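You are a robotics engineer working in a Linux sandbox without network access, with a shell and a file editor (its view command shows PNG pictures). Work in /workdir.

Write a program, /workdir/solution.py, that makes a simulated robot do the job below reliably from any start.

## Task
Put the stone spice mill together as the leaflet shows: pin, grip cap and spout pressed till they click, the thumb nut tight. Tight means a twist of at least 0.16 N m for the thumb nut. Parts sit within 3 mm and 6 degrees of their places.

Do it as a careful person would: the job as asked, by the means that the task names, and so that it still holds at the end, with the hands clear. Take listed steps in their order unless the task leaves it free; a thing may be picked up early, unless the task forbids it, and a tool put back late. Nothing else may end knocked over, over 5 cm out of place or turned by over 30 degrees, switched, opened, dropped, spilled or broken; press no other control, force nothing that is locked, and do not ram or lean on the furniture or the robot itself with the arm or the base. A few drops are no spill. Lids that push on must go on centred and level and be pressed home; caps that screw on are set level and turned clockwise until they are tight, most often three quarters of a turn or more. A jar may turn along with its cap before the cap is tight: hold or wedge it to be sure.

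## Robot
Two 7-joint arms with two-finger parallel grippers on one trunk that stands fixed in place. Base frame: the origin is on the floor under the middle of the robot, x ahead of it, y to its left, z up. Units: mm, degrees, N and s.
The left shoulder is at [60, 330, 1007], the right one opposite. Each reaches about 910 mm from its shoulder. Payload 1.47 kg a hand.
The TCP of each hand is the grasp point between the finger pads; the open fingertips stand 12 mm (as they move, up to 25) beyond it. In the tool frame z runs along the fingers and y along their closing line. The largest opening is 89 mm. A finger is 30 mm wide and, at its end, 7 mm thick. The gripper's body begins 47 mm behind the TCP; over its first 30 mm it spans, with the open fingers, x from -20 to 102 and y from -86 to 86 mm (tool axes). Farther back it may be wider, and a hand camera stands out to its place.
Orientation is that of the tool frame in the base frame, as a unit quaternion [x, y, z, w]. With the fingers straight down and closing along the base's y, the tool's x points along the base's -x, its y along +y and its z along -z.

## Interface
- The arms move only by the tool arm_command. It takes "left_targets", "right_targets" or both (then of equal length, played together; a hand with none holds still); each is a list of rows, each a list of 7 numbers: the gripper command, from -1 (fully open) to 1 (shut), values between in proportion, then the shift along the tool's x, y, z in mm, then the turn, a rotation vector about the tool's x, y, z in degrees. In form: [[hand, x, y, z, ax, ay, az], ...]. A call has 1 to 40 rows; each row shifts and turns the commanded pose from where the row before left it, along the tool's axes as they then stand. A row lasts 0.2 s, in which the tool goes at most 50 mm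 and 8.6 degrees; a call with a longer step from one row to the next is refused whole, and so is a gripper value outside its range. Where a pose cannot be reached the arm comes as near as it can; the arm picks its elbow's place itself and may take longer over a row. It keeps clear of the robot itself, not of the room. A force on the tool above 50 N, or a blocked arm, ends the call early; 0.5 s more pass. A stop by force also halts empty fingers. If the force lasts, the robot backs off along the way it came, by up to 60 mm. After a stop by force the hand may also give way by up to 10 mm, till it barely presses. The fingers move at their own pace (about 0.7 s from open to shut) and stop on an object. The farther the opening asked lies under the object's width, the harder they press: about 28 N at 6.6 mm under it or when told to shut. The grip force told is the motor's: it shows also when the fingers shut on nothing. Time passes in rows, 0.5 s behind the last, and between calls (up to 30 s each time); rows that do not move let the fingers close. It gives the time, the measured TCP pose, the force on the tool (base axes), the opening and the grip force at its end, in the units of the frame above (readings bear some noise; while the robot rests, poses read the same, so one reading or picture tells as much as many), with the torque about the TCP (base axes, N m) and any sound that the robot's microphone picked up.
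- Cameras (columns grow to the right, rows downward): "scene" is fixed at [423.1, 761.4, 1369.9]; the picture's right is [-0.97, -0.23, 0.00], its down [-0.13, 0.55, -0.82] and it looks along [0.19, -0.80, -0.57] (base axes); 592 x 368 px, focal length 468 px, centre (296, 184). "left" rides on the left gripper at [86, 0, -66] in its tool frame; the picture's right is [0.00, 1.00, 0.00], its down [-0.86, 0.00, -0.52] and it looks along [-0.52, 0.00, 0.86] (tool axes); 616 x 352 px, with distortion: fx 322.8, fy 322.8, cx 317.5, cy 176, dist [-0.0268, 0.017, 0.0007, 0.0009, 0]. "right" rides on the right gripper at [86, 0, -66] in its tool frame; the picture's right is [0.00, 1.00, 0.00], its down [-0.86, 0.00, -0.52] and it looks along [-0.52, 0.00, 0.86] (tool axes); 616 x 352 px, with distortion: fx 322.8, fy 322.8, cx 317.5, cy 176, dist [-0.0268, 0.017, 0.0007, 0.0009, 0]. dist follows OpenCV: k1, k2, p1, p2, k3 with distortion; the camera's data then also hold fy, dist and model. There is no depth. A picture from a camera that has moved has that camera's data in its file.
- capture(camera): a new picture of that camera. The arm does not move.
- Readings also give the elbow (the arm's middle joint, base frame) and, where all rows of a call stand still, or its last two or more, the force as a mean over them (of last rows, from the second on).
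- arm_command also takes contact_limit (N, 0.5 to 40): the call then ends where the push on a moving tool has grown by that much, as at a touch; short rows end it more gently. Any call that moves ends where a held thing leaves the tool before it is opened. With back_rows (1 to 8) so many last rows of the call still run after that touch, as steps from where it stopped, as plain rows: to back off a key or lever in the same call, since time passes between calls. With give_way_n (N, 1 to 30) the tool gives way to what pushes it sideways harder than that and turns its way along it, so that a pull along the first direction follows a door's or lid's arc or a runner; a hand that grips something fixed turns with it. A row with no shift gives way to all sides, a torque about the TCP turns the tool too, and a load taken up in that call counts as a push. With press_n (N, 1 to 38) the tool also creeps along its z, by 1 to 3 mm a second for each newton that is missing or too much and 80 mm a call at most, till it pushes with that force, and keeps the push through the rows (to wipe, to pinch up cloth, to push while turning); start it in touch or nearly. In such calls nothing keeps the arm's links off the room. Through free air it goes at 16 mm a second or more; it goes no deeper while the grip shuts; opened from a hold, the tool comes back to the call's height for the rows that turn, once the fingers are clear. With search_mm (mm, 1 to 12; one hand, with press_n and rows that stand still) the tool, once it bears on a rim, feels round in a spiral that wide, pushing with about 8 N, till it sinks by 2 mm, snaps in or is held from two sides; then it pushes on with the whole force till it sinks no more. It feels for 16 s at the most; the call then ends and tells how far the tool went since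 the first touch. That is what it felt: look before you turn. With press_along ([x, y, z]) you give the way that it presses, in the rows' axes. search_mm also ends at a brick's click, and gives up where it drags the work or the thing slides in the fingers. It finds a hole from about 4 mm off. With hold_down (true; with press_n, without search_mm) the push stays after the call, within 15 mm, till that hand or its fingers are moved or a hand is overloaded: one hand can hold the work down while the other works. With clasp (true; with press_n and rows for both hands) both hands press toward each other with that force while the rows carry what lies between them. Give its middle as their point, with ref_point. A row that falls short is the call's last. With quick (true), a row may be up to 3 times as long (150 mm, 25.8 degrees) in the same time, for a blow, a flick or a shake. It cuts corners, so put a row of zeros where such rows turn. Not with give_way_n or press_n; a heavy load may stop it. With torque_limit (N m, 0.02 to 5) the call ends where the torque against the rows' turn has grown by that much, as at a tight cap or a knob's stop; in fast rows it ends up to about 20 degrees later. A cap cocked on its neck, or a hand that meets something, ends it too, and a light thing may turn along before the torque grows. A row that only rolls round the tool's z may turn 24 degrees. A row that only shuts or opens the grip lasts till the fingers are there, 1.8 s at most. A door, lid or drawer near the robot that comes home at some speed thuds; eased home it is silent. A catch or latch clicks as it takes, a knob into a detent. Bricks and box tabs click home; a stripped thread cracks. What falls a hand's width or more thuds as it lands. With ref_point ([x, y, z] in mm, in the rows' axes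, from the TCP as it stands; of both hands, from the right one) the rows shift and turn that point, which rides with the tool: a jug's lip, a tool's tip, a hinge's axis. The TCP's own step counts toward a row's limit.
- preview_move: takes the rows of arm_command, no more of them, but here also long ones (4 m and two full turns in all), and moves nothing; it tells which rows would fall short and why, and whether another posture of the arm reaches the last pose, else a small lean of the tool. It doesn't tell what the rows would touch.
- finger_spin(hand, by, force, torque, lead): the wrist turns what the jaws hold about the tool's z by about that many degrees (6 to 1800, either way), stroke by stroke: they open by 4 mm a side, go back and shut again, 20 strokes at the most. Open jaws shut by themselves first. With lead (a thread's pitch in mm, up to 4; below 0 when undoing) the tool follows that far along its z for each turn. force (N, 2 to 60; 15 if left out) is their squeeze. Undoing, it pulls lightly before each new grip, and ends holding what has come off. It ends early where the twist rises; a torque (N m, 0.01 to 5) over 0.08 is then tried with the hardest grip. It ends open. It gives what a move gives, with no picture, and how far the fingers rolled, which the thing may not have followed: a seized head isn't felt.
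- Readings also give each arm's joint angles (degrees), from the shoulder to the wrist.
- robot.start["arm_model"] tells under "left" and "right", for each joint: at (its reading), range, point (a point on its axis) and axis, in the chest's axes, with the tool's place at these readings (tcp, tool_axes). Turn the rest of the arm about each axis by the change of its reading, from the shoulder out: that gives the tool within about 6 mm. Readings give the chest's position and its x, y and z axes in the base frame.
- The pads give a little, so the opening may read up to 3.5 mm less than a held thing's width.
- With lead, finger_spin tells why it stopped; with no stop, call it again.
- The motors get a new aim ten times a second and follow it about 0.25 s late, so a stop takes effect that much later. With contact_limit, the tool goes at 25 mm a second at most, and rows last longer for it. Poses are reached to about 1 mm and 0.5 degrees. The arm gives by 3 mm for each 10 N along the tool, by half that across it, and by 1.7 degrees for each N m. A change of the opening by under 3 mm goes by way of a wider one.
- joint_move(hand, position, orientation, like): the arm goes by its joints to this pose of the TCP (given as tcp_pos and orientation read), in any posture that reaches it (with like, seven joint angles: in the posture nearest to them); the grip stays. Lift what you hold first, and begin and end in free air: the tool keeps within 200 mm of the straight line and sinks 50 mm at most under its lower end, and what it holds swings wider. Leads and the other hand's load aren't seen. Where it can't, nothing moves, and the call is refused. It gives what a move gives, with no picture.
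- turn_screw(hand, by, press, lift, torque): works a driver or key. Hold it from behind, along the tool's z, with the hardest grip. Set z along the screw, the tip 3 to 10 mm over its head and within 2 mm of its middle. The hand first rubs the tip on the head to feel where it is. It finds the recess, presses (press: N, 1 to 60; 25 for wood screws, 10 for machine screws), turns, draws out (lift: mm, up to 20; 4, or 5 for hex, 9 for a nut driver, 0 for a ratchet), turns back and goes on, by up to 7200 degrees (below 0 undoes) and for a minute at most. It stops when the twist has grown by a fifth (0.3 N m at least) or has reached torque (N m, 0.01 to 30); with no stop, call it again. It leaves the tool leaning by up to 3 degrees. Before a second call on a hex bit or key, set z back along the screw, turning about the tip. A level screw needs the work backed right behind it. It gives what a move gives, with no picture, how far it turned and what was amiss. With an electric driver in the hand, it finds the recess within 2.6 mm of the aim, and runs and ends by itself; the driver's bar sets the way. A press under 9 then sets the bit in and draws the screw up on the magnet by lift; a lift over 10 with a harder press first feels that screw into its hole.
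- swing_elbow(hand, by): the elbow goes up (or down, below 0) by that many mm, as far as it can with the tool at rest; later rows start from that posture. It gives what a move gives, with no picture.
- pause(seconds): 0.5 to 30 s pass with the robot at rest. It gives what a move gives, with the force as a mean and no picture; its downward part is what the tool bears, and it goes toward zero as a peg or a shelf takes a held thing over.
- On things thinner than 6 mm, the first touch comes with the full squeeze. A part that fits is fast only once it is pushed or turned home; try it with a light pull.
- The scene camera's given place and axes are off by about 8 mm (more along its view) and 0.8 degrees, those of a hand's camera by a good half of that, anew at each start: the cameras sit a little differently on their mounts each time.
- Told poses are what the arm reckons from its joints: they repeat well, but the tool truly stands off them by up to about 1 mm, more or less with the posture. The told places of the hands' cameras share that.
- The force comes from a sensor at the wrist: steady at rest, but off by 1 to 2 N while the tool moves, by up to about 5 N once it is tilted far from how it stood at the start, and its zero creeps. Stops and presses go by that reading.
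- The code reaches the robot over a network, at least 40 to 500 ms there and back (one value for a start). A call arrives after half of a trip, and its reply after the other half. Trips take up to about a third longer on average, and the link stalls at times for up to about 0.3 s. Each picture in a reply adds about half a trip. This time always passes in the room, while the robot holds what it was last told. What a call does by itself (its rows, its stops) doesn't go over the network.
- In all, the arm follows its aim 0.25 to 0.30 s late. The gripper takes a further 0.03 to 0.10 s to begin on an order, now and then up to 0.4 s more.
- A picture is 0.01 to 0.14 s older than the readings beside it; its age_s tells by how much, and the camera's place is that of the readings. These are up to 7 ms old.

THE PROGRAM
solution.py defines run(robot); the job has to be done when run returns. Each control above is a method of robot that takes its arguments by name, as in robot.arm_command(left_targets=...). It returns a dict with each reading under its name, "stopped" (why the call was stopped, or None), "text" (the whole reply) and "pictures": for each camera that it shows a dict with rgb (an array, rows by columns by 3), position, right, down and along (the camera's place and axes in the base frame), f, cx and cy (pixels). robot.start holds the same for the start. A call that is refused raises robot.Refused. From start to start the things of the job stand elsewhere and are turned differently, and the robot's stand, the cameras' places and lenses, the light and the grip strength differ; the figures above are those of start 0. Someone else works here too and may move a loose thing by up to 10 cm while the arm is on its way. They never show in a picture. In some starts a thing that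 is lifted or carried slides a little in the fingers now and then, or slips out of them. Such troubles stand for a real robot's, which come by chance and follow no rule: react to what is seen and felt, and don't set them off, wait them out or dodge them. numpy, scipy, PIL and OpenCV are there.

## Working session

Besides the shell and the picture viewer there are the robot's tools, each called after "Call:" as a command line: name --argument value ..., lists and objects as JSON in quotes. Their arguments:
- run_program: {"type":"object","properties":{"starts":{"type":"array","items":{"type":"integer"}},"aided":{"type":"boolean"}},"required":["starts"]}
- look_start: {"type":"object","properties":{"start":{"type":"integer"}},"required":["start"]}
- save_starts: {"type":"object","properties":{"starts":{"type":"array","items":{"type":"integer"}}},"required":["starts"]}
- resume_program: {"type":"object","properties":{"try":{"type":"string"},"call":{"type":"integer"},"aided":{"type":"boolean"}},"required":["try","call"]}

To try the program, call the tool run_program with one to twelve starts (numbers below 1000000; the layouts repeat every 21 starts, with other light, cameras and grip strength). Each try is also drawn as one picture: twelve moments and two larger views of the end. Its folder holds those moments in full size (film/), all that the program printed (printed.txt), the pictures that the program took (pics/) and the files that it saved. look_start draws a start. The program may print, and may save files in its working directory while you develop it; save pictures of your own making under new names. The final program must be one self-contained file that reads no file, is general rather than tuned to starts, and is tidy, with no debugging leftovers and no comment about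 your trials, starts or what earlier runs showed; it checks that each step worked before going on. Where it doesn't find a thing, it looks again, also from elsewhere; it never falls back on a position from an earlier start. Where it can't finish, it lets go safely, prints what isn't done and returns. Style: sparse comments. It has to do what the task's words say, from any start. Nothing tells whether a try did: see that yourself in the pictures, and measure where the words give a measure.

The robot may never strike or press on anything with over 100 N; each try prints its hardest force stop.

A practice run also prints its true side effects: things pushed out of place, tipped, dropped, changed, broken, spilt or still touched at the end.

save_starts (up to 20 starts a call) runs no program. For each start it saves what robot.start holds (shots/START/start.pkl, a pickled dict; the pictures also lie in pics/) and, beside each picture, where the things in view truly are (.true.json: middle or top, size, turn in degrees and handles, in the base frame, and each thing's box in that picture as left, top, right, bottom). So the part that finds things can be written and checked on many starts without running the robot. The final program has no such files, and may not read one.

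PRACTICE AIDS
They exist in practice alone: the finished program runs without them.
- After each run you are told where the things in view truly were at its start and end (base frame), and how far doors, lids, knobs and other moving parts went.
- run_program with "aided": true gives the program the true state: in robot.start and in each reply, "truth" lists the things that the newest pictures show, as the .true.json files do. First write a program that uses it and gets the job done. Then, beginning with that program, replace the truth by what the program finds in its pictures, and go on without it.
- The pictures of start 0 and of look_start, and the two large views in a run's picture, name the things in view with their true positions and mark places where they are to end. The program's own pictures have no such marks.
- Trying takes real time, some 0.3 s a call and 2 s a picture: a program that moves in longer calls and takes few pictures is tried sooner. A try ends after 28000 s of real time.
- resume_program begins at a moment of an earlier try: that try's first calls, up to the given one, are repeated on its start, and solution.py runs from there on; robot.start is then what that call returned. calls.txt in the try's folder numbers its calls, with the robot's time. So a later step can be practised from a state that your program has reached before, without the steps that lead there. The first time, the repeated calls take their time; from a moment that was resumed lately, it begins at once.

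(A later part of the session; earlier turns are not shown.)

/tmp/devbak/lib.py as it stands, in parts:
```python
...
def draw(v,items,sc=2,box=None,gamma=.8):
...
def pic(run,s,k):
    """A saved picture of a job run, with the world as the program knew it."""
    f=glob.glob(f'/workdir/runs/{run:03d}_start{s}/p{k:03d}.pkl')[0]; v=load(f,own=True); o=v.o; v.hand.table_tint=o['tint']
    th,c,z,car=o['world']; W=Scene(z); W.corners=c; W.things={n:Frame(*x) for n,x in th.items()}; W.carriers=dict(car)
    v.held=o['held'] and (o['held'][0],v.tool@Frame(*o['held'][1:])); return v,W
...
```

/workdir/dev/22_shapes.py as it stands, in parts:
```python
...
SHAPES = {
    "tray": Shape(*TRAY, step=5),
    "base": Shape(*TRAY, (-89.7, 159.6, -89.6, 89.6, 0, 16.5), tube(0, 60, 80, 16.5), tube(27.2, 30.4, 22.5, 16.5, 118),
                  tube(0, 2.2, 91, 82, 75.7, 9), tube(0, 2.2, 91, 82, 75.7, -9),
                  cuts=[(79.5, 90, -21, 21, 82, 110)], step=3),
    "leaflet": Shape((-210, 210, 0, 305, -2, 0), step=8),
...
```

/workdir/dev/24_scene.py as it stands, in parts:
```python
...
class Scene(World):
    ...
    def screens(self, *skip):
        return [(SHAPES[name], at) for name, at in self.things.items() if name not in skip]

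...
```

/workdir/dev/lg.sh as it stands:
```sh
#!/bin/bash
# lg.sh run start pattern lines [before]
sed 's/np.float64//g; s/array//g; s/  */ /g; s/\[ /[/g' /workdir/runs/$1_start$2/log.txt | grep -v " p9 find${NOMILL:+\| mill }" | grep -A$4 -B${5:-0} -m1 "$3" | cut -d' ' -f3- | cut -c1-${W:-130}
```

```bash
cd /workdir/dev; cat 30_hand.py dbg.py lib.py
```

```text
class Trouble(Exception):
    """A step did not work out as planned."""


class Hand:
    def __init__(self, robot, name, world):
        self.robot, self.name, self.world = robot, name, world
        self.side = 1 if name == "left" else -1
        start = robot.start
        self.shoulder = np.add(start["chest position"], start["arm_model"][name]["point"][0])
        self.asked, self.parked, self.clicked = FULL_OPEN, False, False
        self.part = self.hold = self.span = self.table_tint = None
        self.mount, self.heading_for, self.mishaps = MOUNT, None, []
        self.note(start)
        self.aim = self.tool

    def note(self, reply):
        place, orientation, self.force, self.torque, self.joints = (
            np.array(reply[f"{self.name}_{key}"], float) for key in ("tcp_pos", "orientation", "wrist_force", "torque", "joint angles"))
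        self.tool = Frame(place, Rotation.from_quat(orientation).as_matrix())
        self.width, self.stopped = float(reply[f"{self.name}_gripper_width"]), reply.get("stopped")
        self.clicked |= bool(re.search("heard:.*(snap|click)", reply.get("text", "")))
        NOTE(self, reply)

    def look(self):
        reply = self.robot.capture(camera=self.name)
        SAVE(self, reply)
        return View(reply["pictures"][self.name], self)

    def radial(self, p):
        return np.degrees(np.arctan2(p[1] - self.shoulder[1], p[0] - self.shoulder[0]))

    def bearing(self, tool):
        return wrap(tool.heading - self.radial(tool.p))

    def stretch(self, tool):
        return np.linalg.norm(wrist_of(tool, self.shoulder)[0] - self.shoulder)

    def balls(self, tool, width, load=False):
        balls = [carried(tool, hand_balls(round(min(width, FULL_OPEN)))), arm_balls(tool, self.shoulder)]
        if load and self.part:
            balls.append(carried(tool @ self.hold, part_balls(self.part)))
        return np.vstack(balls)

    def strain(self, tool, solids, width, rise):
        """How awkward a pose is that is reached from straight above; infinite where it cannot be had."""
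        bearing, stretch = abs(self.bearing(tool)), max(self.stretch(tool), self.stretch(tool + rise * UP))
        if bearing > 130 or not 250 < stretch < FULL_SPAN:
            return np.inf
        gap = self.world.gap(self.balls(tool, width), solids)
        if gap < 1:
            return np.inf
        across = max(0, -self.side * tool.p[1] - 60) / 25
        repeats = sum(np.linalg.norm((tool.p - pose.p)[:2]) < 25 and np.sum(tool.R * pose.R) > 2.9 for pose in self.mishaps)
        return (2.5 * max(0, 5 - gap) + (bearing / 70) ** 2 + across + 6 * repeats
                + max(0, stretch - 600) / 15 + max(0, stretch - EASY_SPAN) + self.parked / 2)

    def line(self, a, b, step=30, swing=7):
        """Poses from a to b; the wrist rolls the way round that its last joint allows."""
        bearing = self.bearing(a)
        if a is self.aim:
            bearing = self.side * self.joints[6] + wrap(bearing - self.side * self.joints[6])
        begin, end = self.radial(a.p) + bearing, self.radial(b.p) + self.bearing(b)
        if abs(wrap(end - begin)) < 10:
            end = begin + wrap(end - begin)
        start = spin(-begin) @ a.R
        lean = turn_of(start.T @ spin(-end) @ b.R)
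        angle = abs(end - begin) + np.linalg.norm(lean)
        count = int(max(1, np.ceil(np.linalg.norm(b.p - a.p) / step), np.ceil(angle / swing)))
        return [Frame(a.p + (b.p - a.p) * t, spin(begin + (end - begin) * t) @ start @ turn(lean * t))
                for t in np.arange(1, count + 1) / count]

    def send(self, steps, **options):
        """Plays steps of the tool; tells whether they were stopped. Raises Trouble when the held part is gone."""
        rows = [[float(np.clip(1 - 2 * self.asked / FULL_OPEN, -1, 1)), *map(float, step)] for step in steps]
        for i in range(0, len(rows), 40):
            self.note(self.robot.arm_command(**{f"{self.name}_targets": rows[i:i + 40]}, **options))
            TRACE(self, rows[i:i + 40], options)
            if self.stopped:
                break
        if self.stopped or "press_n" in options or self.miss(self.aim) > 3:
            self.aim = self.tool
        elif np.any(steps):
            trust = min(1, 0.3 + np.linalg.norm(np.array(steps)[:, :3], axis=1).sum() / 200)
            self.aim = self.aim + trust * (self.tool.p - self.aim.p)
        if self.part and self.width < self.span - 4.5:
            name, self.part = self.part, None
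            self.world.last_seen[name] = self.tool.p
            raise Trouble(f"the {TITLES[name]} slipped out of the fingers")
        return bool(self.stopped)

    def follow(self, poses, wait=0, rest=0, **options):
        steps, most = [], 3 if options.get("quick") else 1
        for pose in poses:
            shift, swing = self.aim.R.T @ (pose.p - self.aim.p), turn_of(self.aim.R.T @ pose.R)
            count = int(max(1, np.ceil(np.linalg.norm(shift) / 45 / most), np.ceil(np.linalg.norm(swing) / 8.4 / most)))
            steps += [[*turn(swing * k / count).T @ shift / count, *swing / count] for k in range(count)]
            self.aim = pose
        return self.send([STILL] * wait + steps + [STILL] * rest, **options)

    def move(self, goal, step=15, **options):
        return self.follow(self.line(self.aim, goal, step), **options)

    def descend(self, goal, careful=(0,), limit=5):
        """Goes over the goal and straight down to it, slowly near the careful heights; tells whether it touched."""
        height = self.aim.p[2] - goal.p[2]
        poses = self.line(self.aim, goal + height * UP, 4, 2)
        while height > 0:
            height = max(0, height - (1.5 if any(-3 < height - h < 7 for h in careful) else 4.5))
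            poses.append(goal + height * UP)
        return self.follow(poses, contact_limit=limit)

    def press(self, force, poses=(), **options):
        return self.follow(poses, rest=5, press_n=force, press_along=(self.tool.R.T @ -UP).tolist(), **options)

    def rise(self, height, step=12):
        self.move(self.within_reach(self.aim + height * UP, FULL_SPAN), step, rest=2)

    def miss(self, goal):
        return np.linalg.norm(goal.p - self.tool.p) + np.linalg.norm(turn_of(goal.R.T @ self.tool.R))

    def open_to(self, width, rows=2):
        self.asked = width
        self.send([STILL] * rows)

    def within_reach(self, tool, span=EASY_SPAN):
        for _ in range(4):
            excess = self.stretch(tool) - span
            if excess <= 0:
                break
            tool = tool + (excess + 1) * unit((self.shoulder - tool.p) * LEVEL)
        return tool

    def ways(self, goal):
        """Ways to the goal, the lowest first; a part stays near the table for as far as there is room."""
        here, low = self.aim, max(self.aim.p[2], goal.p[2])
        if np.linalg.norm((goal.p - here.p)[:2]) > 50:
            low = max(low, self.world.table_z + (70 if self.part else 140))
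        else:
            yield [here, goal]
        if self.part and goal.p[2] > here.p[2] + 70:
            solids, size = self.world.solids(), SHAPES[self.part].high[0]
            for height, share, over in product((12, 35), np.arange(0.8, 0.1, -0.1), (0, 25)):
                bend = here + share * (goal.p - here.p) * LEVEL + height * UP
                if self.world.side_gap((bend @ self.hold).p, solids) > size + 20:
                    yield [here, here + height * UP, bend, Frame([*bend.p[:2], low + over], goal.R), goal + over * UP, goal]
        for height, back in [*product((0, 25, 50, 80, 120, 170, 230), [0]), *product((60, 150, 260), [120])]:
            up = [Frame([*t.p[:2], low + height], t.R) for t in (here, goal)]
            inward = [t + back * unit((self.shoulder - t.p) * LEVEL) for t in up if back]
            yield [here, up[0], *inward, up[1], goal]
        for height, reach, angle in product((0, 80, 170), (90, 180), range(0, 360, 45)):
            aside = reach * spin(angle)[:, 0]
            up = [Frame([*t.p[:2], low + height], t.R) for t in (here, goal)]
            yield [here, up[0], up[1] + aside, goal + aside, goal]
            yield [here, here + aside, up[0] + aside, up[1], goal]

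    def path(self, stops, step, swing):
        span = max(EASY_SPAN, self.stretch(stops[0]), self.stretch(stops[-1]))
        return [self.within_reach(t, span + 0.5) for a, b in zip(stops, stops[1:]) if np.any(a.p != b.p) or b is stops[-1]
                for t in self.line(a, b, step, swing)]

    def route(self, goal):
        solids, width, best = self.world.solids(), max(self.width, self.asked), (-3, None)
        ends = [(t.p[:2], min(4, self.world.gap(self.balls(t, width, True), solids)) - 1) for t in (self.aim, goal)]
        for stops in self.ways(goal):
            slack = 0
            for t in self.path(stops, 12, 5):
                need = min(18, *[gap + 0.2 * np.linalg.norm(t.p[:2] - p) for p, gap in ends])
                slack = min(slack, self.world.gap(self.balls(t, width, True), solids) - need)
                if slack <= best[0]:
                    break
            best = max(best, (slack, stops), key=first)
            if slack >= 0:
                break
        if best[1] is None:
            raise Trouble(f"the {self.name} hand has no free way")
        return best[1]

    def travel(self, goal):
        self.parked, self.heading_for, step = False, goal, 25 if self.part else 40
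        poses = self.path(self.route(goal), step, 7)
        poses[-1:] = self.line(poses[-2] if len(poses) > 1 else self.aim, goal, step / 3, 3)
        if self.follow(poses, rest=2):
            raise Trouble(f"the {self.name} hand was stopped on its way")
        if self.miss(goal) > 3:
            self.move(goal, rest=2)
        if self.miss(goal) > 8:
            raise Trouble(f"the {self.name} hand fell short")

    def park(self):
        """Goes to the side, and there takes the arm's plain posture again."""
        if self.parked:
            return
        home = Frame([350, self.side * 400, self.world.table_z + 300], attitude(0, 10))
        self.follow(self.path(self.route(home), 40, 7), rest=2)
        if self.stopped or np.linalg.norm(self.tool.p - home.p) > 80:
            raise Trouble(f"the {self.name} hand did not get out of the way")
        if abs(self.joints[2]) > 25 or self.miss(home) > 8:
            self.note(self.robot.joint_move(
                hand=self.name, position=home.p.tolist(), orientation=Rotation.from_matrix(home.R).as_quat().tolist(),
                like=[-14, -46, 0, 146, 0, 70, -14]))
            TRACE(self, [], {"joint_move": 1})
            self.aim = self.tool
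        self.parked = True

import pickle as _pk, time as _tm
_N=[0]; _C=[0]; _TR={}; _T=[0.0]; _ON=[True]
_look=Hand.look
def _numbered(h):
    v=_look(h); v.shot=_N[0]-1; return v
Hand.look=_numbered
def NOTE(h,r): h.reply=r; _T[0]=r['time_s']
def TRACE(h, rows, opt):
    r=h.reply; _C[0]+=1
    extra=[l[:110] for l in r['text'].split('\n') if not l.startswith(('time_s','left_','right_','chest','left joints','right joints'))]
    opt={k:v for k,v in opt.items() if k!='press_along'}
    with open('trace.txt','a') as f:
        f.write(f"#{_C[0]} {r['time_s']:.1f} {h.name[0]} n{len(rows)} {opt} p{np.round(h.tool.p,1)} hd{h.tool.heading:.0f} ln{180-h.tool.tilt:.0f} miss{h.miss(h.aim):.1f} F{h.force} T{h.torque} w{h.width} g{r[h.name+'_grip_force']} q{h.joints.round().astype(int).tolist()} {extra}\n")
def LOG(*a):
    if not _ON[0]: return
    with open('trace.txt','a') as f: print('##',*a,file=f)
    with open('log.txt','a') as f: print(f'{_T[0]:.0f}s #{_C[0]} p{_N[0]-1}',*a,file=f)
NAMES={'spice mill base':'base','top millstone':'stone','brass spacer':'spacer','drive bar':'bar','steel washer':'steel','leather washer':'leather','mill grip':'grip','flour cup':'cup','flour sieve':'sieve','pivot pin':'pin','thumb nut':'nut','grip cap':'cap','flour spout':'spout','parts rest':'rest','spice mill leaflet':'leaflet'}
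def from_truth(T):
    out={}
    for t in T:
        n=NAMES.get(t['name'])
        if n:
            f=Frame([*t['centre'][:2],t['foot_top_z'][0]],spin(t['yaw']))
            if n=='base': f=f@Frame([-35,0,0])
            f.true_tilt=t.get('tilt'); f.mid=np.array(t['centre'],float); out[n]=f
    return out
def OFF(name,at):
    t=_TR.get(name)
    return '' if t is None else f'true{(t.p-at.p).round(1)}'+(f' yaw{wrap(t.yaw-at.yaw,KEYED[name]):.1f}' if name in KEYED else '')+(f' tilt{t.true_tilt}' if t.true_tilt else '')
def ERR(W): return {n:round(float(np.linalg.norm(_TR[n].p-a.p)),1) for n,a in W.things.items() if n in _TR and n!='leaflet'}
def SAVE(h,o):
    _C[0]+=1; _TR.update(from_truth(o.get('truth') or []))
    o=dict(o); o['mount']=(h.mount.p,h.mount.R); o['tint']=h.table_tint; W=h.world
    o['world']=({k:(f.p,f.R) for k,f in W.things.items()},W.corners,W.table_z,dict(W.carriers)); o['held']=h.part and (h.part,h.hold.p,h.hold.R)
    P=dict(o['pictures'][h.name]); P['png']=cv2.imencode('.png',P.pop('rgb'))[1]; o['pictures']={h.name:P}
    o['last']={k:v for k,v in h.reply.items() if k not in('pictures','truth')}
    _pk.dump(o,open(f'p{_N[0]:03d}.pkl','wb')); _N[0]+=1
def XY(view,name,held):
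    if name=='stone': f,q=fit_stone(view,held,4,6,())
    else: f=refine([view],name,held,[1.5,1.5,0,0,0,2*(name in KEYED)]); q=judge([view],name,f)[0]
    return f'xy{(f.p-held.p)[:2].round(1)} {q:.2f}'
def SHOT(v): return v.shot
def WHERE(job,name): return ''
def POSE(name,at):
    t=_TR.get(name)
    return '' if t is None or not hasattr(t,'mid') else f'true d{(t.mid-at@((SHAPES[name].low+SHAPES[name].high)/2)).round(1)} tilt{t.true_tilt}'
import os,glob,pickle,json,sys,time
_d=os.path.dirname(os.path.abspath(__file__))
for _f in sorted(glob.glob(_d+'/[0-9][0-9]_*.py')): exec(compile(open(_f).read(),_f,'exec'))
exec(open(_d+'/dbg.py').read())
from off import show
_ON[0]=False
np.set_printoptions(precision=2,suppress=True,linewidth=170)
NOMINAL=Frame([86,0,-66],Rotation.from_matrix(np.array([[0,1,0],[-0.8563,0,-0.5165],[-0.5165,0,0.8563]]).T).as_matrix())
BA=json.load(open(_d+'/ba.json'))
try: CAL=json.load(open(_d+'/cal.json'))
except Exception: CAL=BA
class FH:
    def __init__(s,name,cal=None):
        s.name=name; s.part=None; s.mount=NOMINAL if cal is None else NOMINAL@Frame(cal[3:6],turn(cal[:3]))
def load(f,hand=None,own=False):
    f=sorted(glob.glob(f))[0]; o=pickle.load(open(f,'rb')); n=list(o['pictures'])[0]; P=dict(o['pictures'][n]); P['rgb']=cv2.imdecode(P['png'],1)
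    s=f.split('start')[1].split('/')[0]; h=hand or FH(n,CAL.get(s+n)); l=o['last']
    if own or (hand is None and s+n not in CAL): h.mount=Frame(*o['mount'])
    h.tool=Frame(l[n+'_tcp_pos'],Rotation.from_quat(l[n+'_orientation']).as_matrix()); h.width=float(l[n+'_gripper_width'])
    v=View(P,h); v.truth=from_truth(o.get('truth',[])); v.o=o; v.file=f; return v
def draw(v,items,sc=2,box=None,gamma=.8):
    im=(255*(v.rgb[...,::-1]/255)**gamma).astype(np.uint8); uvs=[]
    for it in items:
        uvs.append(it if isinstance(it,np.ndarray) else v.project(it[1]@v.outline(*it)[0]))
    if box is None: x0,y0,x1,y1=0,0,*v.size
    else:
        c=np.vstack(uvs[:1]); c=(c.min(0)+c.max(0))/2 if len(c) else v.size/2
        x0,y0=np.clip(np.round(c-box).astype(int),0,np.maximum(v.size-2*box,0)); x1,y1=x0+2*box,y0+2*box
    im=cv2.resize(im[y0:y1,x0:x1],None,fx=sc,fy=sc,interpolation=cv2.INTER_CUBIC)
    for k,uv in enumerate(uvs):
        for u in np.round((uv-[x0,y0]+.5)*sc-.5).astype(int):
            if 0<=u[0]<im.shape[1]-1 and 0<=u[1]<im.shape[0]-1: im[u[1]:u[1]+2,u[0]:u[0]+2]=[(0,255,0),(255,0,255),(255,255,0),(0,0,255)][k%4]
    return im
def pic(run,s,k):
    """A saved picture of a job run, with the world as the program knew it."""
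    f=glob.glob(f'/workdir/runs/{run:03d}_start{s}/p{k:03d}.pkl')[0]; v=load(f,own=True); o=v.o; v.hand.table_tint=o['tint']
    th,c,z,car=o['world']; W=Scene(z); W.corners=c; W.things={n:Frame(*x) for n,x in th.items()}; W.carriers=dict(car)
    v.held=o['held'] and (o['held'][0],v.tool@Frame(*o['held'][1:])); return v,W
TR=_TR
```

```bash
cd /workdir/dev; cat 10_geom.py
```

```text
"""Assembles the stone spice mill in the order of its leaflet."""
import re
from collections import Counter, namedtuple
from contextlib import suppress
from functools import cached_property, lru_cache
from itertools import combinations, product
from operator import itemgetter

import cv2
import numpy as np
from scipy.spatial.transform import Rotation

UP, LEVEL = np.array([0.0, 0.0, 1.0]), np.array([1.0, 1.0, 0.0])
FULL_OPEN = 89.0
EASY_SPAN, FULL_SPAN = 638.0, 645.0
STILL = [0.0] * 6
first = itemgetter(0)

# Solids are upright prisms: x, y, half length, half width, corner radius (below 0: a thin ring), top.
# Each thing's origin is the middle of its foot; the mill's is on its pivot, x toward the spout.
SOLIDS = {
    "base": [(35, 0, 125, 90, 0, 17.5), (0, 0, 0, 0, 86, 82), (0, 0, 0, 0, -84.2, 100), (0, 0, 0, 0, 62, 104), (118, 0, 0, 0, 31, 22.5)],
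    "rest": [(0, 0, 95, 20, 0, 6), (-75, 0, 20, 20, 0, 26), (-5, 0, 6, 20, 0, 13), (60, 0, 6, 20, 0, 13)],
    "pin": [(0, 0, 0, 0, 5, 76)],
    "spacer": [(0, 0, 0, 0, 10, 16)],
    "stone": [(0, 0, 0, 0, 60, 26.5), (0, -45, 0, 0, 4, 97)],
    "bar": [(0, 0, 30, 7.3, 0, 20)],
    "steel": [(0, 0, 0, 0, 13, 4)],
    "nut": [(0, 0, 0, 0, 13.5, 19)],
    "leather": [(0, 0, 0, 0, 13, 5)],
    "grip": [(0, 0, 0, 0, 11, 55)],
    "cap": [(0, 0, 0, 0, 11, 19)],
    "cup": [(0, 0, 0, 0, 26, 36)],
    "sieve": [(0, 0, 0, 0, 28, 21)],
    "spout": [(0, 0, 24.5, 19, 0, 18)],
    "leaflet": [(0, 12.5 * k, 210, 8, 0, 22 * k + 14) for k in range(13)],
}

# The leaflet's steps: what a part goes on, its place there, and how far it goes down to that place.
SEATS = {
    "pin": ("base", (0, 0, 82), 22), "spacer": ("base", (0, 0, 104), 54), "stone": ("base", (0, 0, 104), 54),
    "bar": ("base", (0, 0, 120), 38), "steel": ("base", (0, 0, 140), 18), "nut": ("base", (0, 0, 152), 6),
    "leather": ("stone", (0, -45, 26.4), 71), "grip": ("stone", (0, -45, 31.2), 66), "cap": ("stone", (0, -45, 87), 10),
    "cup": ("base", (118, 0, 18), 5), "sieve": ("cup", (0, 0, 29.2), 7), "spout": ("base", (90, 0, 82), 18),
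}
ON_REST = {"pin": (-75, 0, 5), "steel": (-5, 0, 13), "leather": (60, 0, 13)}
KEYED = {"base": 360, "rest": 360, "stone": 360, "bar": 180, "spout": 360}
TITLES = {
    "pin": "pivot pin", "spacer": "brass spacer", "stone": "top stone", "bar": "drive bar", "steel": "steel washer",
    "nut": "thumb nut", "leather": "leather washer", "grip": "mill grip", "cap": "grip cap", "cup": "flour cup",
    "sieve": "flour sieve", "spout": "flour spout", "base": "mill", "rest": "parts rest", "leaflet": "leaflet",
}

# Ways to hold a part: its width, the place of the fingertips on it, the headings allowed, and a penalty.
ANY, LENGTHWISE = None, (0, 180)
HOLDS = {
    "pin": [(10, (0, 0, 31), ANY, 0), (10, (0, 0, 45), ANY, 3)],
    "spacer": [(19.5, (0, 0, 3.5), ANY, 0), (19.5, (0, 0, 9), ANY, 8)],
    "stone": [(8, (0, -45, z), (off, off + 180), abs(off) / 5 + (z > 40)) for z in (38, 55) for off in (0, 8, -8, 15, -15)],
    "bar": [(14.5, (0, 0, 13), LENGTHWISE, 0), (60, (0, 0, 13), (90, 270), 4)],
    "steel": [(26, (0, 0, -2.5), ANY, 0), (26, (0, 0, 1.2), ANY, 8)],
    "nut": [(27, (0, 0, 5), ANY, 0), (27, (0, 0, 10), ANY, 8)],
    "leather": [(26, (0, 0, -2.5), ANY, 0), (26, (0, 0, 1.2), ANY, 8)],
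    "grip": [(22, (0, 0, 22), ANY, 0), (22, (0, 0, 42), ANY, 3)],
    "cap": [(22, (0, 0, 3.5), ANY, 0), (22, (0, 0, 8), ANY, 8)],
    "cup": [(52, (0, 0, 14), ANY, 0), (52, (0, 0, 22), ANY, 1), (52, (0, 0, 28), ANY, 4)],
    "sieve": [(56, (0, 0, 8), ANY, 0), (56, (0, 0, 13), ANY, 2)],
    "spout": [(38, (x, 0, z), LENGTHWISE, (x - 8) / 4 + (z > 4)) for x in (8, 13, 18, 22) for z in (4, 9)],
}


def unit(v):
    v = np.asarray(v, float)
    return v / np.linalg.norm(v, axis=-1, keepdims=True)


def wrap(angle, period=360):
    return (angle + period / 2) % period - period / 2


def spin(degrees):
    c, s = np.cos(np.radians(degrees)), np.sin(np.radians(degrees))
    return np.array([[c, -s, 0], [s, c, 0], [0, 0, 1]])


def turn(vector):
    return cv2.Rodrigues(np.radians(np.asarray(vector, float)))[0]


def turn_of(matrix):
    return Rotation.from_matrix(matrix).as_rotvec(degrees=True)


def attitude(heading, lean):
    """Fingers down, leaning toward the heading, with the camera ahead of them."""
    c, s = np.cos(np.radians(lean)), np.sin(np.radians(lean))
    return spin(heading) @ np.array([[c, 0, s], [0, -1, 0], [s, 0, -c]])


class Frame:
    def __init__(self, p=(0, 0, 0), R=np.eye(3)):
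        self.p, self.R = np.array(p, float), R

    def __matmul__(self, other):
        if isinstance(other, Frame):
            return Frame(self.R @ other.p + self.p, self.R @ other.R)
        return np.asarray(other, float) @ self.R.T + self.p

    def __add__(self, shift):
        return Frame(self.p + shift, self.R)

    def __sub__(self, shift):
        return Frame(self.p - shift, self.R)

    @property
    def inverse(self):
        return Frame(-self.R.T @ self.p, self.R.T)

    @property
    def yaw(self):
        return np.degrees(np.arctan2(self.R[1, 0], self.R[0, 0]))

    @property
    def heading(self):
        return np.degrees(np.arctan2(self.R[0, 1], -self.R[1, 1]))

    @property
    def tilt(self):
        return float(np.degrees(np.arccos(np.clip(self.R[2, 2], -1, 1))))


def fingertip(width):
    return np.sqrt(54.7 ** 2 - (width / 2 - 9.5) ** 2) - 30


def hand_boxes(width):
    """One half of the hand in tool axes: x, y and z ranges, the room it needs, a sampling step."""
    y, tip = width / 2, fingertip(width)
    return [
        (-15.5, 15.5, y, y + 6.5, tip - 38.5, tip, 0, 4),
        (-8, 8, y + 6.5, y + 13, tip - 42, tip - 6, 0.5, 6),
        (-14, 14, y + 2, y + 19, -48, tip - 38, 1.5, 7),
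        (-8, 8, y + 17, y + 34, -70, tip - 48, 2, 8),
        (-8, 8, y + 32, y + 50, -80, tip - 57, 2, 9),
        (-28, 28, 0, 53, -80, -44, 3, 8),
        (-37, 37, 0, 53, -190, -80, 6, 16),
        (-58, -30, 0, 25, -117, -80, 4, 9),
        (74, 110, 0, 14, -98, -62, 5, 10),
    ]


@lru_cache(maxsize=None)
def hand_balls(width):
    balls = []
    for *ranges, room, step in hand_boxes(width):
        lo, hi = np.array(ranges[0::2]), np.array(ranges[1::2])
        axes = [np.linspace(a, b, int(np.ceil((b - a) / step)) + 1) for a, b in zip(lo, hi)]
        grid = np.stack(np.meshgrid(*axes), -1).reshape(-1, 3)
        grid = grid[(np.isclose(grid, lo) | np.isclose(grid, hi)).any(1)]
        if room == 0:
            grid[(abs(grid[:, 0]) > 15) & (grid[:, 2] > hi[2] - 1)] *= [0.93, 1, (hi[2] - 1.1) / hi[2]]
        balls += [np.c_[grid * [1, side, 1], np.full(len(grid), room)] for side in (1, -1)]
    return np.vstack(balls)


@lru_cache(maxsize=None)
def part_balls(name):
    rings = []
    for x, y, hx, hy, r, top in SOLIDS[name]:
        r, a = abs(r), np.radians(np.arange(5, 360, 10 if abs(r) > 20 else 30))
        corners = np.array([(hx, hy), (-hx, hy), (-hx, -hy), (hx, -hy)])
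        ring = r * np.c_[np.cos(a), np.sin(a)] if r else np.vstack([corners, *map(stations, corners, np.roll(corners, 1, 0), [10] * 4)])
        rings += [np.c_[ring + [x, y], np.full(len(ring), z), np.full(len(ring), 5)] for z in (-8, top)]
    return np.vstack(rings)


def wrist_of(tool, shoulder):
    """The wrist's middle, the point where it meets the tool's axis, and its joint's axis."""
    z = tool.R[:, 2]
    foot = tool.p - 247 * z
    out = unit((foot - shoulder) * LEVEL) + 0.3 * UP
    out = unit(out - z * (out @ z))
    return foot - 76 * out, foot, np.cross(z, out)


def arm_balls(tool, shoulder):
    wrist, foot, across = wrist_of(tool, shoulder)
    back = unit(shoulder - wrist)
    z = tool.R[:, 2]
    return np.array([[*(foot + 40 * z), 48], [*foot, 52], [*wrist, 72], [*(wrist + 50 * across), 66],
                     [*(wrist - 50 * across), 66], [*(wrist + 80 * back), 62], [*(wrist + 160 * back), 55]])


class World:
    """The things on the table, by name, and how far a hand stays from them."""

    def __init__(self, table_z):
        self.table_z = table_z
        self.things, self.carriers, self.last_seen = {}, {}, {}
        self.corners = None

    def inset(self, points):
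        """How far places lie inside the table's edge."""
        sides = (self.corners - np.roll(self.corners, 1, 0))[:2]
        offsets = (np.asarray(points)[..., :2] - self.corners.mean(0)) @ unit(sides).T
        return (np.linalg.norm(sides, axis=1) / 2 - np.abs(offsets)).min(-1)

    def riders(self, name):
        return [rider for part, carrier in self.carriers.items() if carrier == name for rider in (part, *self.riders(part))]

    def put(self, name, at):
        """Gives a thing a new frame; what sits on it moves along."""
        change = at @ self.things.get(name, at).inverse
        self.things.update({rider: change @ self.things[rider] for rider in self.riders(name)})
        self.things[name] = at

    def take(self, name):
        self.carriers.pop(name, None)
        self.last_seen[name] = self.things.pop(name).p

    def seat(self, name):
        carrier, place, _ = SEATS[name]
        if carrier not in self.things:
            return None
        at = self.things[carrier] @ Frame(place)
        if name == "bar" and "stone" in self.things:
            stone = self.things["stone"]
            return Frame(at.p + np.clip(stone.p - at.p, -0.4, 0.4) * LEVEL, stone.R)
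        return at

    def solids_of(self, name):
        """A thing's prisms: x, y, yaw, half length, half width, corner radius, top."""
        at = self.things[name]
        if at.tilt > 6 and name not in ("leaflet", "stone"):
            points = at @ SHAPES[name].points
            (x, y), (length, width), yaw = cv2.minAreaRect(points[:, :2].astype(np.float32))
            return [(x, y, np.radians(yaw), length / 2, width / 2, 1, points[:, 2].max() + 1)]
        at = Frame(at.p, spin(at.yaw)) if name == "leaflet" else at
        return [(*(at @ [x, y, top / 2])[:2], np.radians(at.yaw), hx, hy, r, (at @ [x, y, top])[2])
                for x, y, hx, hy, r, top in SOLIDS[name]]

    def sides(self):
        """The table's edges that face away from the robot: their middles, outward directions and lengths."""
        for a, b in () if self.corners is None else zip(self.corners, np.roll(self.corners, 1, 0)):
            out = unit((a + b) / 2 - self.corners.mean(0))
            if out @ (a + b) > 0:
                yield (a + b) / 2, out, np.linalg.norm(a - b)

    def solids(self, skip=()):
        """The prisms of the things, and of the room beyond the table, where unknown things may stand."""
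        known = [solid for name in self.things if name not in skip for solid in self.solids_of(name)]
        beyond = [(*middle + (margin + 150) * out, np.arctan2(out[1], out[0]), 150, length / 2, 0, self.table_z + height)
                  for middle, out, length in self.sides() for margin, height in ((42, 35), (58, 140))]
        return np.array(known + beyond, float).reshape(-1, 7)

    def side_gap(self, point, solids):
        return min((outside(point[None], solid)[0] for solid in solids), default=np.inf)

    def gap(self, balls, solids):
        floor = balls[:, 2] - balls[:, 3]
        least = floor.min() - self.table_z
        solids = solids[solids[:, 6] + 25 > floor.min()]
        if not len(solids):
            return least
        balls = balls[floor < solids[:, 6].max() + 25]
        middle = (balls[:, :2].max(0) + balls[:, :2].min(0)) / 2
        span = (np.hypot(*(balls[:, :2] - middle).T) + balls[:, 3]).max() + 25
        near = np.hypot(*(solids[:, :2] - middle).T) < span + np.hypot(solids[:, 3], solids[:, 4]) + abs(solids[:, 5])
        for solid in solids[near]:
            side, over = outside(balls, solid), balls[:, 2] - solid[6]
            apart = np.where((side > 0) & (over > 0), np.hypot(side, over), np.maximum(side, over))
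            least = min(least, (apart - balls[:, 3]).min())
        return least


def outside(points, solid):
    """The level distance of points from a prism's side."""
    x, y, yaw, hx, hy, r, _ = solid
    dx, dy, c, s = points[:, 0] - x, points[:, 1] - y, np.cos(yaw), np.sin(yaw)
    u, v = np.abs(c * dx + s * dy) - hx, np.abs(c * dy - s * dx) - hy
    apart = np.hypot(np.maximum(u, 0), np.maximum(v, 0)) + np.minimum(np.maximum(u, v), 0) - abs(r)
    return apart if r >= 0 else abs(apart) - 1.8


def carried(frame, balls):
    return np.c_[frame @ balls[:, :3], balls[:, 3]]


def grasp_at(point, width, heading, lean, shallow=False):
    """The tool's pose whose pads cover the upright line through a point, and reach down to that point."""
    R = attitude(heading, lean)
    corner = R @ [-12, 0, fingertip(width) - 3.5] - 3.5 * UP
    ahead = np.interp(lean, [0, 5, 10, 20, 45], [12, 3, 1.5, 1, 1] if shallow else [12, 11, 7, 4, 2])
    if lean < 0:
        corner, ahead = corner + 24 * R[:, 0], -np.interp(-lean, [0, 5, 10, 20, 45], [12, 11, 7, 4, 2])
    return Frame(point - ahead * spin(heading)[:, 0] - corner, R)


def centred(hold, planned, point):
    """A part's frame in the tool once the pads have squared it and pushed it to their middle."""
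    R = turn(np.degrees(np.cross(hold.R @ planned.R[1], [0, 1, 0]))) @ hold.R
    return Frame((hold @ point) * [1, 0, 1] - R @ point, R)
```

```bash
cd /workdir/dev; cat 40_plan.py
```

```text
Grasp = namedtuple("Grasp", "cost hand width opening point shallow tool key")
Landing = namedtuple("Landing", "cost place")
Move = namedtuple("Move", "cost name grasp stop slide", defaults=(np.inf, None, None, None, False))
DROPS = {"steel": (0, 4, 8, 12), "leather": (0, 4, 8, 12, 18)}
STEADY = {"pin": 4, "grip": 12, "bar": 20, "nut": 25, "stone": 25, "cap": 32, "spacer": 32}
ROOM_TO_GRASP, ROOM_TO_RELEASE = 14, 9

# Where to take hold of the heavy things to slide them: the stone by its peg, the mill by its tray's rim.
HANDLES = {
    "stone": [(8, (0, -45, 38), ANY, 0)],
    "base": [(4, spin(a) @ [84, 0, 0] + 91 * UP, (a + 90, a + 270), 0) for a in range(45, 316, 15)],
}


def dragged(name, at, handle, shift):
    """The frames that a thing goes through as it is drawn along; the stone swings about its peg."""
    way = [at]
    for _ in range(8):
        point = way[-1] @ handle
        swing = np.degrees(np.cross(unit((point - way[-1].p) * LEVEL), shift / 8)[2] / 86) * (name == "stone")
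        way.append(moved(way[-1], [*shift / 8, 0, 0, swing], Frame(point)))
    return way[::2]


def leaning(lean):
    return ((lean - 14) / 12) ** 2


def holds_of(name, at):
    """Ways to hold a part as it stands or lies."""
    if at.tilt < 6 or name == "stone":
        return HOLDS[name]
    shape = SHAPES[name]
    size = shape.high - shape.low
    if name in KEYED:
        lines = zip(at.R.T, size, [True] * 3)
    elif 20 < at.tilt < 160:
        lines = [(np.cross(UP, at.R[:, 2]), size[0], False), (at.R[:, 2], size[2], True)]
    else:
        lines = [(spin(a)[0], size[0], False) for a in range(0, 180, 20)]
    holds = []
    for (line, width, flat), depth in product(lines, (12, 6, 3.3, 1.2, -3)):
        if abs(line[2]) < 0.4 and width < 70 and (flat or depth > 0):
            across = np.degrees(np.arctan2(line[1], line[0])) - at.yaw + 90
            holds.append((width, at.inverse @ (at @ shape.middle - depth * UP), (across, across + 180), 12 / max(depth, 0.6)))
    return holds


class Planner:
    """Chooses the hand and its poses so that a part is taken and set down within reach and clear of all else."""

    def __init__(self, scene, hands):
        self.scene, self.hands, self.fine = scene, hands, False

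    def headings(self):
        return range(0, 360, 5 if self.fine else 15)

    def rise(self, name, at):
        """How far a part has to be raised there to be in free air."""
        seat = name in SEATS and self.scene.seat(name)
        seated = seat and np.linalg.norm((seat.p - at.p) * [1, 1, 0.1]) < 8
        return 22 + (SEATS[name][2] + 12 * (name == "stone") if seated else 15 * (name == "pin"))

    def obstacles(self, name, at):
        """What the fingers have to stay clear of as they take hold of a thing."""
        solids = self.scene.solids([name] * (at.tilt > 6))
        return solids[solids[:, 5] >= 0] if name == "base" else solids

    def grasps(self, name, at, holds=None):
        fallen, rise, solids, found = at.tilt > 6, self.rise(name, at), self.obstacles(name, at), []
        room = ROOM_TO_RELEASE if self.fine or name == "base" else ROOM_TO_GRASP
        lowest = (at @ SHAPES[name].points)[:, 2].min()
        leans = range(-28 * fallen, 22 if name == "base" else 50, 3 if self.fine else 7)
        for hand, (index, (width, point, headings, penalty)), lean in product(self.hands, enumerate(holds or holds_of(name, at)), leans):
            shallow = 0 < (at @ point)[2] - lowest < 2.2
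            for heading in headings or self.headings():
                tool = grasp_at(at @ point, width, at.yaw + heading, lean, shallow)
                cost = hand.strain(tool, solids, width + room, rise) + penalty + leaning(lean)
                if cost < np.inf:
                    found.append(Grasp(cost, hand, width, width + room, point, shallow, tool, (hand.name, index, lean, heading * (name in KEYED))))
        return sorted(found, key=first)

    def landing(self, name, hand, hold, width, goal):
        """The best frame in which the hand lets go of the part at its goal."""
        solids, rise, best = self.scene.solids([name]), self.rise(name, goal), Landing(np.inf, None)
        yaws = [0] if goal.tilt > 0.5 else range(0, 360, KEYED[name]) if name in KEYED else self.headings()
        for drop in DROPS.get(name, (0,)):
            if drop / 2 > best.cost:
                break
            places = [Frame(goal.p + drop * UP, goal.R @ spin(yaw)) for yaw in yaws]
            costs = [hand.strain(at @ hold.inverse, solids, width + ROOM_TO_RELEASE, rise - drop) + drop / 2 for at in places]
            best = min(best, *map(Landing, costs, places), key=first)
        return best

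    def transfer(self, name, stop=None, grasps=None):
        """The best direct way to take a part to a stop, or else to its seat."""
        at, best, known = self.scene.things[name], Move(), {}
        for grasp in self.grasps(name, at) if grasps is None else grasps:
            if grasp.cost >= best.cost:
                break
            if grasp.key not in known:
                known[grasp.key] = self.landing(name, grasp.hand, grasp.tool.inverse @ at, grasp.width, stop or self.scene.seat(name)).cost
            best = min(best, Move(grasp.cost + known[grasp.key], name, grasp, stop), key=first)
        return best

    def free_spots(self, name, near, shun=()):
        """Places on the table with room round the part, the roomiest and nearest first."""
        scene, (_, _, length, width, radius, _) = self.scene, SOLIDS[name][0]
        radius += np.hypot(length, width)
        axes = [np.arange(a, b, 10) for a, b in zip(scene.corners.min(0), scene.corners.max(0))]
        grid = np.stack(np.meshgrid(*axes, scene.table_z), -1).reshape(-1, 3)
        room = np.min([outside(grid, solid) for solid in (*scene.solids([name]), *shun)], 0)
        room = np.minimum(room, scene.inset(grid) + max(5, radius - 30)) - radius
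        far = np.min([np.linalg.norm((grid - hand.shoulder)[:, :2], axis=1) for hand in self.hands], 0)
        cost = np.linalg.norm(grid - near, axis=1) / 25 + np.maximum(0, far - 620) / 4 - np.minimum(room, 55)
        spots = []
        for index in np.argsort(cost):
            if room[index] > 12 and far[index] > 380 and all(np.linalg.norm(grid[index] - other) > 70 for other in spots):
                spots.append(grid[index])
        return spots

    def supposing(self, name, at, then, without=()):
        """What a plan would give if the thing stood in that frame, and some others were gone."""
        before = self.scene.things
        self.scene.things = {other: place for other, place in before.items() if other not in without}
        self.scene.put(name, at)
        result = then()
        self.scene.things = before
        return result

    def relay(self, name):
        """The cheapest way by a stop on the table."""
        at, best = self.scene.things[name], Move()
        grasps = self.grasps(name, at)
        for spot in self.free_spots(name, (at.p + self.scene.seat(name).p) / 2)[:7 if grasps else 0]:
            for yaw in range(0, KEYED.get(name, 1), 30):
                move = self.transfer(name, Frame(spot, spin(yaw)), grasps)
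                if move.cost + 8 < best.cost:
                    onward = self.supposing(name, move.stop, lambda: self.transfer(name).cost)
                    best = min(best, move._replace(cost=move.cost + 8 + min(onward, 150)), key=first)
            if best.cost < 35:
                break
        return best

    def righting(self, name):
        """The move that turns a fallen part upright, or nearly so, or at least sets it down ready for that."""
        scene, at, best = self.scene, self.scene.things[name], Move()
        solids, spots = scene.solids([name]), self.free_spots(name, at.p)[:4]
        for grasp, lean in product(self.grasps(name, at), range(-42, 57, 7)):
            hand, hold = grasp.hand, grasp.tool.inverse @ at
            tilt = Frame(R=attitude(0, lean) @ hold.R).tilt
            tilt = min(tilt, 180 - tilt) if name in FLIPPABLE else tilt
            gain = tilt / 2 if tilt < STEADY.get(name, 45) else 25 + abs(tilt - 88) / 2 if tilt < 103 and at.tilt > 120 else 90
            cost = grasp.cost + gain + leaning(lean) / 3
            if cost >= best.cost or gain == 90 and abs(tilt - at.tilt) > 4:
                continue
            for (rank, spot), bearing in product(enumerate(spots), range(-120, 121, 30)):
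                stop = posed(name, attitude(hand.radial(spot) + bearing, lean) @ hold.R, spot, scene.table_z)
                outward = (tilt > 60) * (1 + stop.R[:, 2] @ spin(hand.radial(spot))[:, 0])
                strain = hand.strain(stop @ hold.inverse, solids, grasp.width + ROOM_TO_RELEASE, 30)
                best = min(best, Move(cost + strain + rank + 8 * outward, name, grasp, stop), key=first)
        return best

    def access(self, name):
        """What it costs to get at a part and on with it."""
        at = self.scene.things[name]
        grasps = self.grasps(name, at)
        taking = min(map(first, grasps), default=np.inf)
        return min(self.transfer(name, None, grasps).cost, taking + 40) if at.tilt < 6 else taking

    def movable(self, name):
        """The other parts that stand free on the table."""
        return [other for other, at in self.scene.things.items()
                if other in SEATS and other != name and at.tilt < 6 and not self.scene.carriers.get(other)]

    def aside(self, other, name, shun=()):
        """The best move of one part to a spot that is well away from another, and clear of the shunned solids."""
        at, keep_free = self.scene.things[other], (*self.scene.things[name].p[:2], 0, 0, 0, 75, 0)
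        grasps = self.grasps(other, at)
        spots = self.free_spots(other, at.p, [keep_free, *shun])[:3 if grasps else 0]
        return min((self.transfer(other, Frame(spot, at.R), grasps) for spot in spots), key=first, default=Move())

    def clearing(self, name):
        """The move that takes a loose part out of this one's way."""
        things, now, best = self.scene.things, self.access(name), Move()
        for other in self.movable(name):
            if np.linalg.norm(things[other].p - things[name].p) < 130 and (move := self.aside(other, name)).cost < best.cost:
                onward = self.supposing(other, move.stop, lambda: self.access(name))
                if onward < now - 10:
                    best = min(best, move._replace(cost=move.cost + onward + 15), key=first)
        return best

    def in_way(self, thing, way):
        """The things that the stone or the mill would meet as it slides through these frames."""
        scene, balls = self.scene, part_balls(thing)
        rim = balls[balls[:, 2] > 0] * [1, 1, 0, 0] + [0, 0, 3, 0]
        others = {other: np.array(scene.solids_of(other)) for other in scene.things if other not in (thing, *scene.riders(thing))}
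        gaps = {other: [scene.gap(carried(at, rim), solids) for at in way] for other, solids in others.items()}
        return [other for other, (now, *later) in gaps.items() if min(later) < min(now, 4) - 0.5]

    def sliding(self, thing, name, distances):
        """The slide of the stone or the mill that best brings a part within reach, or the move that makes way for it."""
        scene, at, now, best = self.scene, self.scene.things[thing], self.access(name), Move()
        grasps = self.grasps(thing, at, HANDLES[thing])[:40]
        for distance, direction in product(distances, range(0, 360, 15 if thing == name else 30)):
            way = dragged(thing, at, HANDLES[thing][0][1], distance * spin(direction)[:, 0])
            stop, blockers = way[-1], self.in_way(thing, way)
            if scene.inset(stop.p) < 50 or not set(blockers) <= set(self.movable(name)):
                continue
            others = scene.solids([thing, *scene.riders(thing), *blockers])
            for grasp in grasps:
                pull = unit((stop @ grasp.point - at @ grasp.point) * LEVEL) @ unit((at @ grasp.point - at.p) * LEVEL)
                cost = (grasp.cost + grasp.hand.strain(stop @ at.inverse @ grasp.tool, others, grasp.opening, 70)
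                        + distance / 10 + 8 * (1 - pull) + 12 * len(blockers) + 20)
                if cost < best.cost:
                    onward = self.supposing(thing, stop, lambda: self.access(name), blockers)
                    if onward < now - 10 and cost + onward < best.cost:
                        swept = [solid for frame in way for solid in self.supposing(thing, frame, lambda: scene.solids_of(thing))]
                        move = self.aside(blockers[0], name, swept) if blockers else Move(0, thing, grasp, stop, True)
                        best = move._replace(cost=cost + onward) if move.grasp else best
                    break
        return best

    def choose(self, name):
        """The next move for a part; the roundabout ones are tried only while nothing easy has turned up."""
        plain = [(self.righting, 80)] if self.scene.things[name].tilt > 6 else [(self.transfer, 25), (self.relay, 45)]
        options = [(plan, fine, enough) for plan, enough in plain for fine in (False, True)]
        options += [(self.clearing, False, 60), (lambda name: self.sliding("base", name, (40, 85)), False, 80)]
        if name == "stone":
            options.insert(-2, (lambda name: self.sliding(name, name, (40, 80, 130, 180)), False, 70))
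        best = Move()
        for plan, self.fine, enough in options:
            best = min(best, plan(name), key=first)
            if best.cost < enough:
                break
        self.fine = True
        LOG("plan", name, round(best.cost, 1), best.name, best.grasp and (best.grasp.key, round(best.grasp.hand.bearing(best.grasp.tool))), best.stop and (best.stop.p.round(), round(best.stop.tilt)), best.slide)
        return best

    def strokes(self, point):
        """The hand, lean and headings for the longest clockwise stroke on the nut."""
        solids, best = self.scene.solids(["nut"]), (np.inf,)
        for hand, lean in product(self.hands, range(0, 31, 6)):
            headings = hand.radial(point) + np.arange(130, -131, -5)
            strains = np.array([hand.strain(grasp_at(point, 27, h, lean), solids, 27 + ROOM_TO_RELEASE, 25) for h in headings])
            for a, b in combinations(range(len(headings)), 2):
                best = min(best, (strains[a:b + 1].max() + lean / 10 + 500 / (b - a), hand, lean, headings[a], headings[b]), key=first)
        if best[0] == np.inf:
            raise Trouble("no hand can turn the thumb nut")
        return best[1:]
```

```bash
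cd /workdir/dev; export OMP_NUM_THREADS=1; W=170 ./lg.sh 20 50 "plan cup" 24
```

```text
sed: can't read /workdir/runs/20_start50/log.txt: No such file or directory
```

```bash
cd /workdir/dev; cat lg.sh; W=170 ./lg.sh 020 50 "plan cup" 24
```

```text
#!/bin/bash
# lg.sh run start pattern lines [before]
sed 's/np.float64//g; s/array//g; s/  */ /g; s/\[ /[/g' /workdir/runs/$1_start$2/log.txt | grep -v " p9 find${NOMILL:+\| mill }" | grep -A$4 -B${5:-0} -m1 "$3" | cut -d' ' -f3- | cut -c1-${W:-130}
p43 plan cup 34.3 cup (('right', 0, 15, 0), 20) (([578., 165., 729.]), 0) False
p44 pick cup [0.6 -0.4 0. ] 0.0 0.62 true[0.1 0.1 0.9]
p44 shut 51.1 [-0.3 0. 1.4] [0.1 0.1 -0.3]
p45 held cup [0.1 0.1 -0.7] 0.41 0.34 true[0.3 -0.4 0.6] xy[0.5 0.3] 0.50
p45 aside cup 0 [-0. -0.2 0.3] [0.2 0.3 0.4]
p45 plan cup 20.7 cup (('left', 2, 12, 0), -2) None False
p46 pick cup [0.2 -0.4 0. ] 0.0 0.54 true[0.8 -0.2 0.9]
p46 shut 50.8 [-0.1 0.2 0.5] [-0.7 -0.7 0.2]
p47 held cup [0.1 0.1 0.2] 0.64 0.6 true[-0.2 -0.5 0.8] xy[-0. 0.1] 0.61
p47 mill [-0.4 0.3 -1.2] -0.1 0.14 true[0.2 -0.8 1.5] yaw0.5
p48 mill found 0.37 [-3.3 3.7 -0.6] true[3.1 -4.2 0.9] yaw-1.3
p49 held cup [0. 0.1 -2.9] 0.43 0.33 true[-1.1 0.6 -4.3] tilt2 xy[0.3 0.3] 0.33
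p49 mill [4.1 -5.7 -1.4] -0.8 0.19 true[-1. 1.5 2.3] yaw-0.5
p49 down cup [1.1 -0.1 9.7] [-0.6 -0.9 0.8] False
p49 felt [0.7 0. 9.2] [0.7 -2.5 7.1] False
p49 felt [0.1 0.8 9.6] [0.1 -2.1 7.5] False
p49 felt [-1.2 0.9 9.4] [0.8 -0.2 6.7] False
p50 held cup [-0. 0. -2.9] 0.48 0.36 true[-1.3 -0. -4.2] tilt1 xy[-0. 0.3] 0.36
p50 mill [4.2 -5.9 -1.4] -0.6 0.18 true[-1. 1.7 2.3] yaw-0.7
p51 mill found 0.39 [-0.1 -0.9 0. ] true[3.2 -3.4 0.9] yaw-1.4
p52 held cup [0. 0. -5.7] 0.35 0.17 true[-2. 0.5 -9.8] tilt5 xy[-0.3 -0.3] 0.20
p52 mill [4.6 -5.5 -1.5] -0.5 0.2 true[-1.4 2.1 2.4] yaw-0.8
p52 down cup [1. -0.5 13.9] [-1. -0.5 0.2] False
p52 TROUBLE cup the flour cup slipped out of the fingers 
p53 mill found 0.55 [3.5 -1.6 0. ] true[-0.3 -1.8 0.9] yaw0.5
```

```bash
cd /workdir/dev; export OMP_NUM_THREADS=1; cat > t37.py <<'E'
from lib import *
ims=[]
for k in (47,48,49,53):
    v,W=pic(20,50,k)
    T=v.truth['base']
    items=[(SHAPES['base'],W.things['base'],W.screens('base')),(SHAPES['base'],T,W.screens('base'))]
    ims.append(draw(v,items,sc=1.0 and 1))
cv2.imwrite('/tmp/m.png',cv2.resize(np.vstack([np.hstack(ims[:2]),np.hstack(ims[2:])]),None,fx=1.3,fy=1.3))
E
python3 t37.py
```

```text
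(no output)
```

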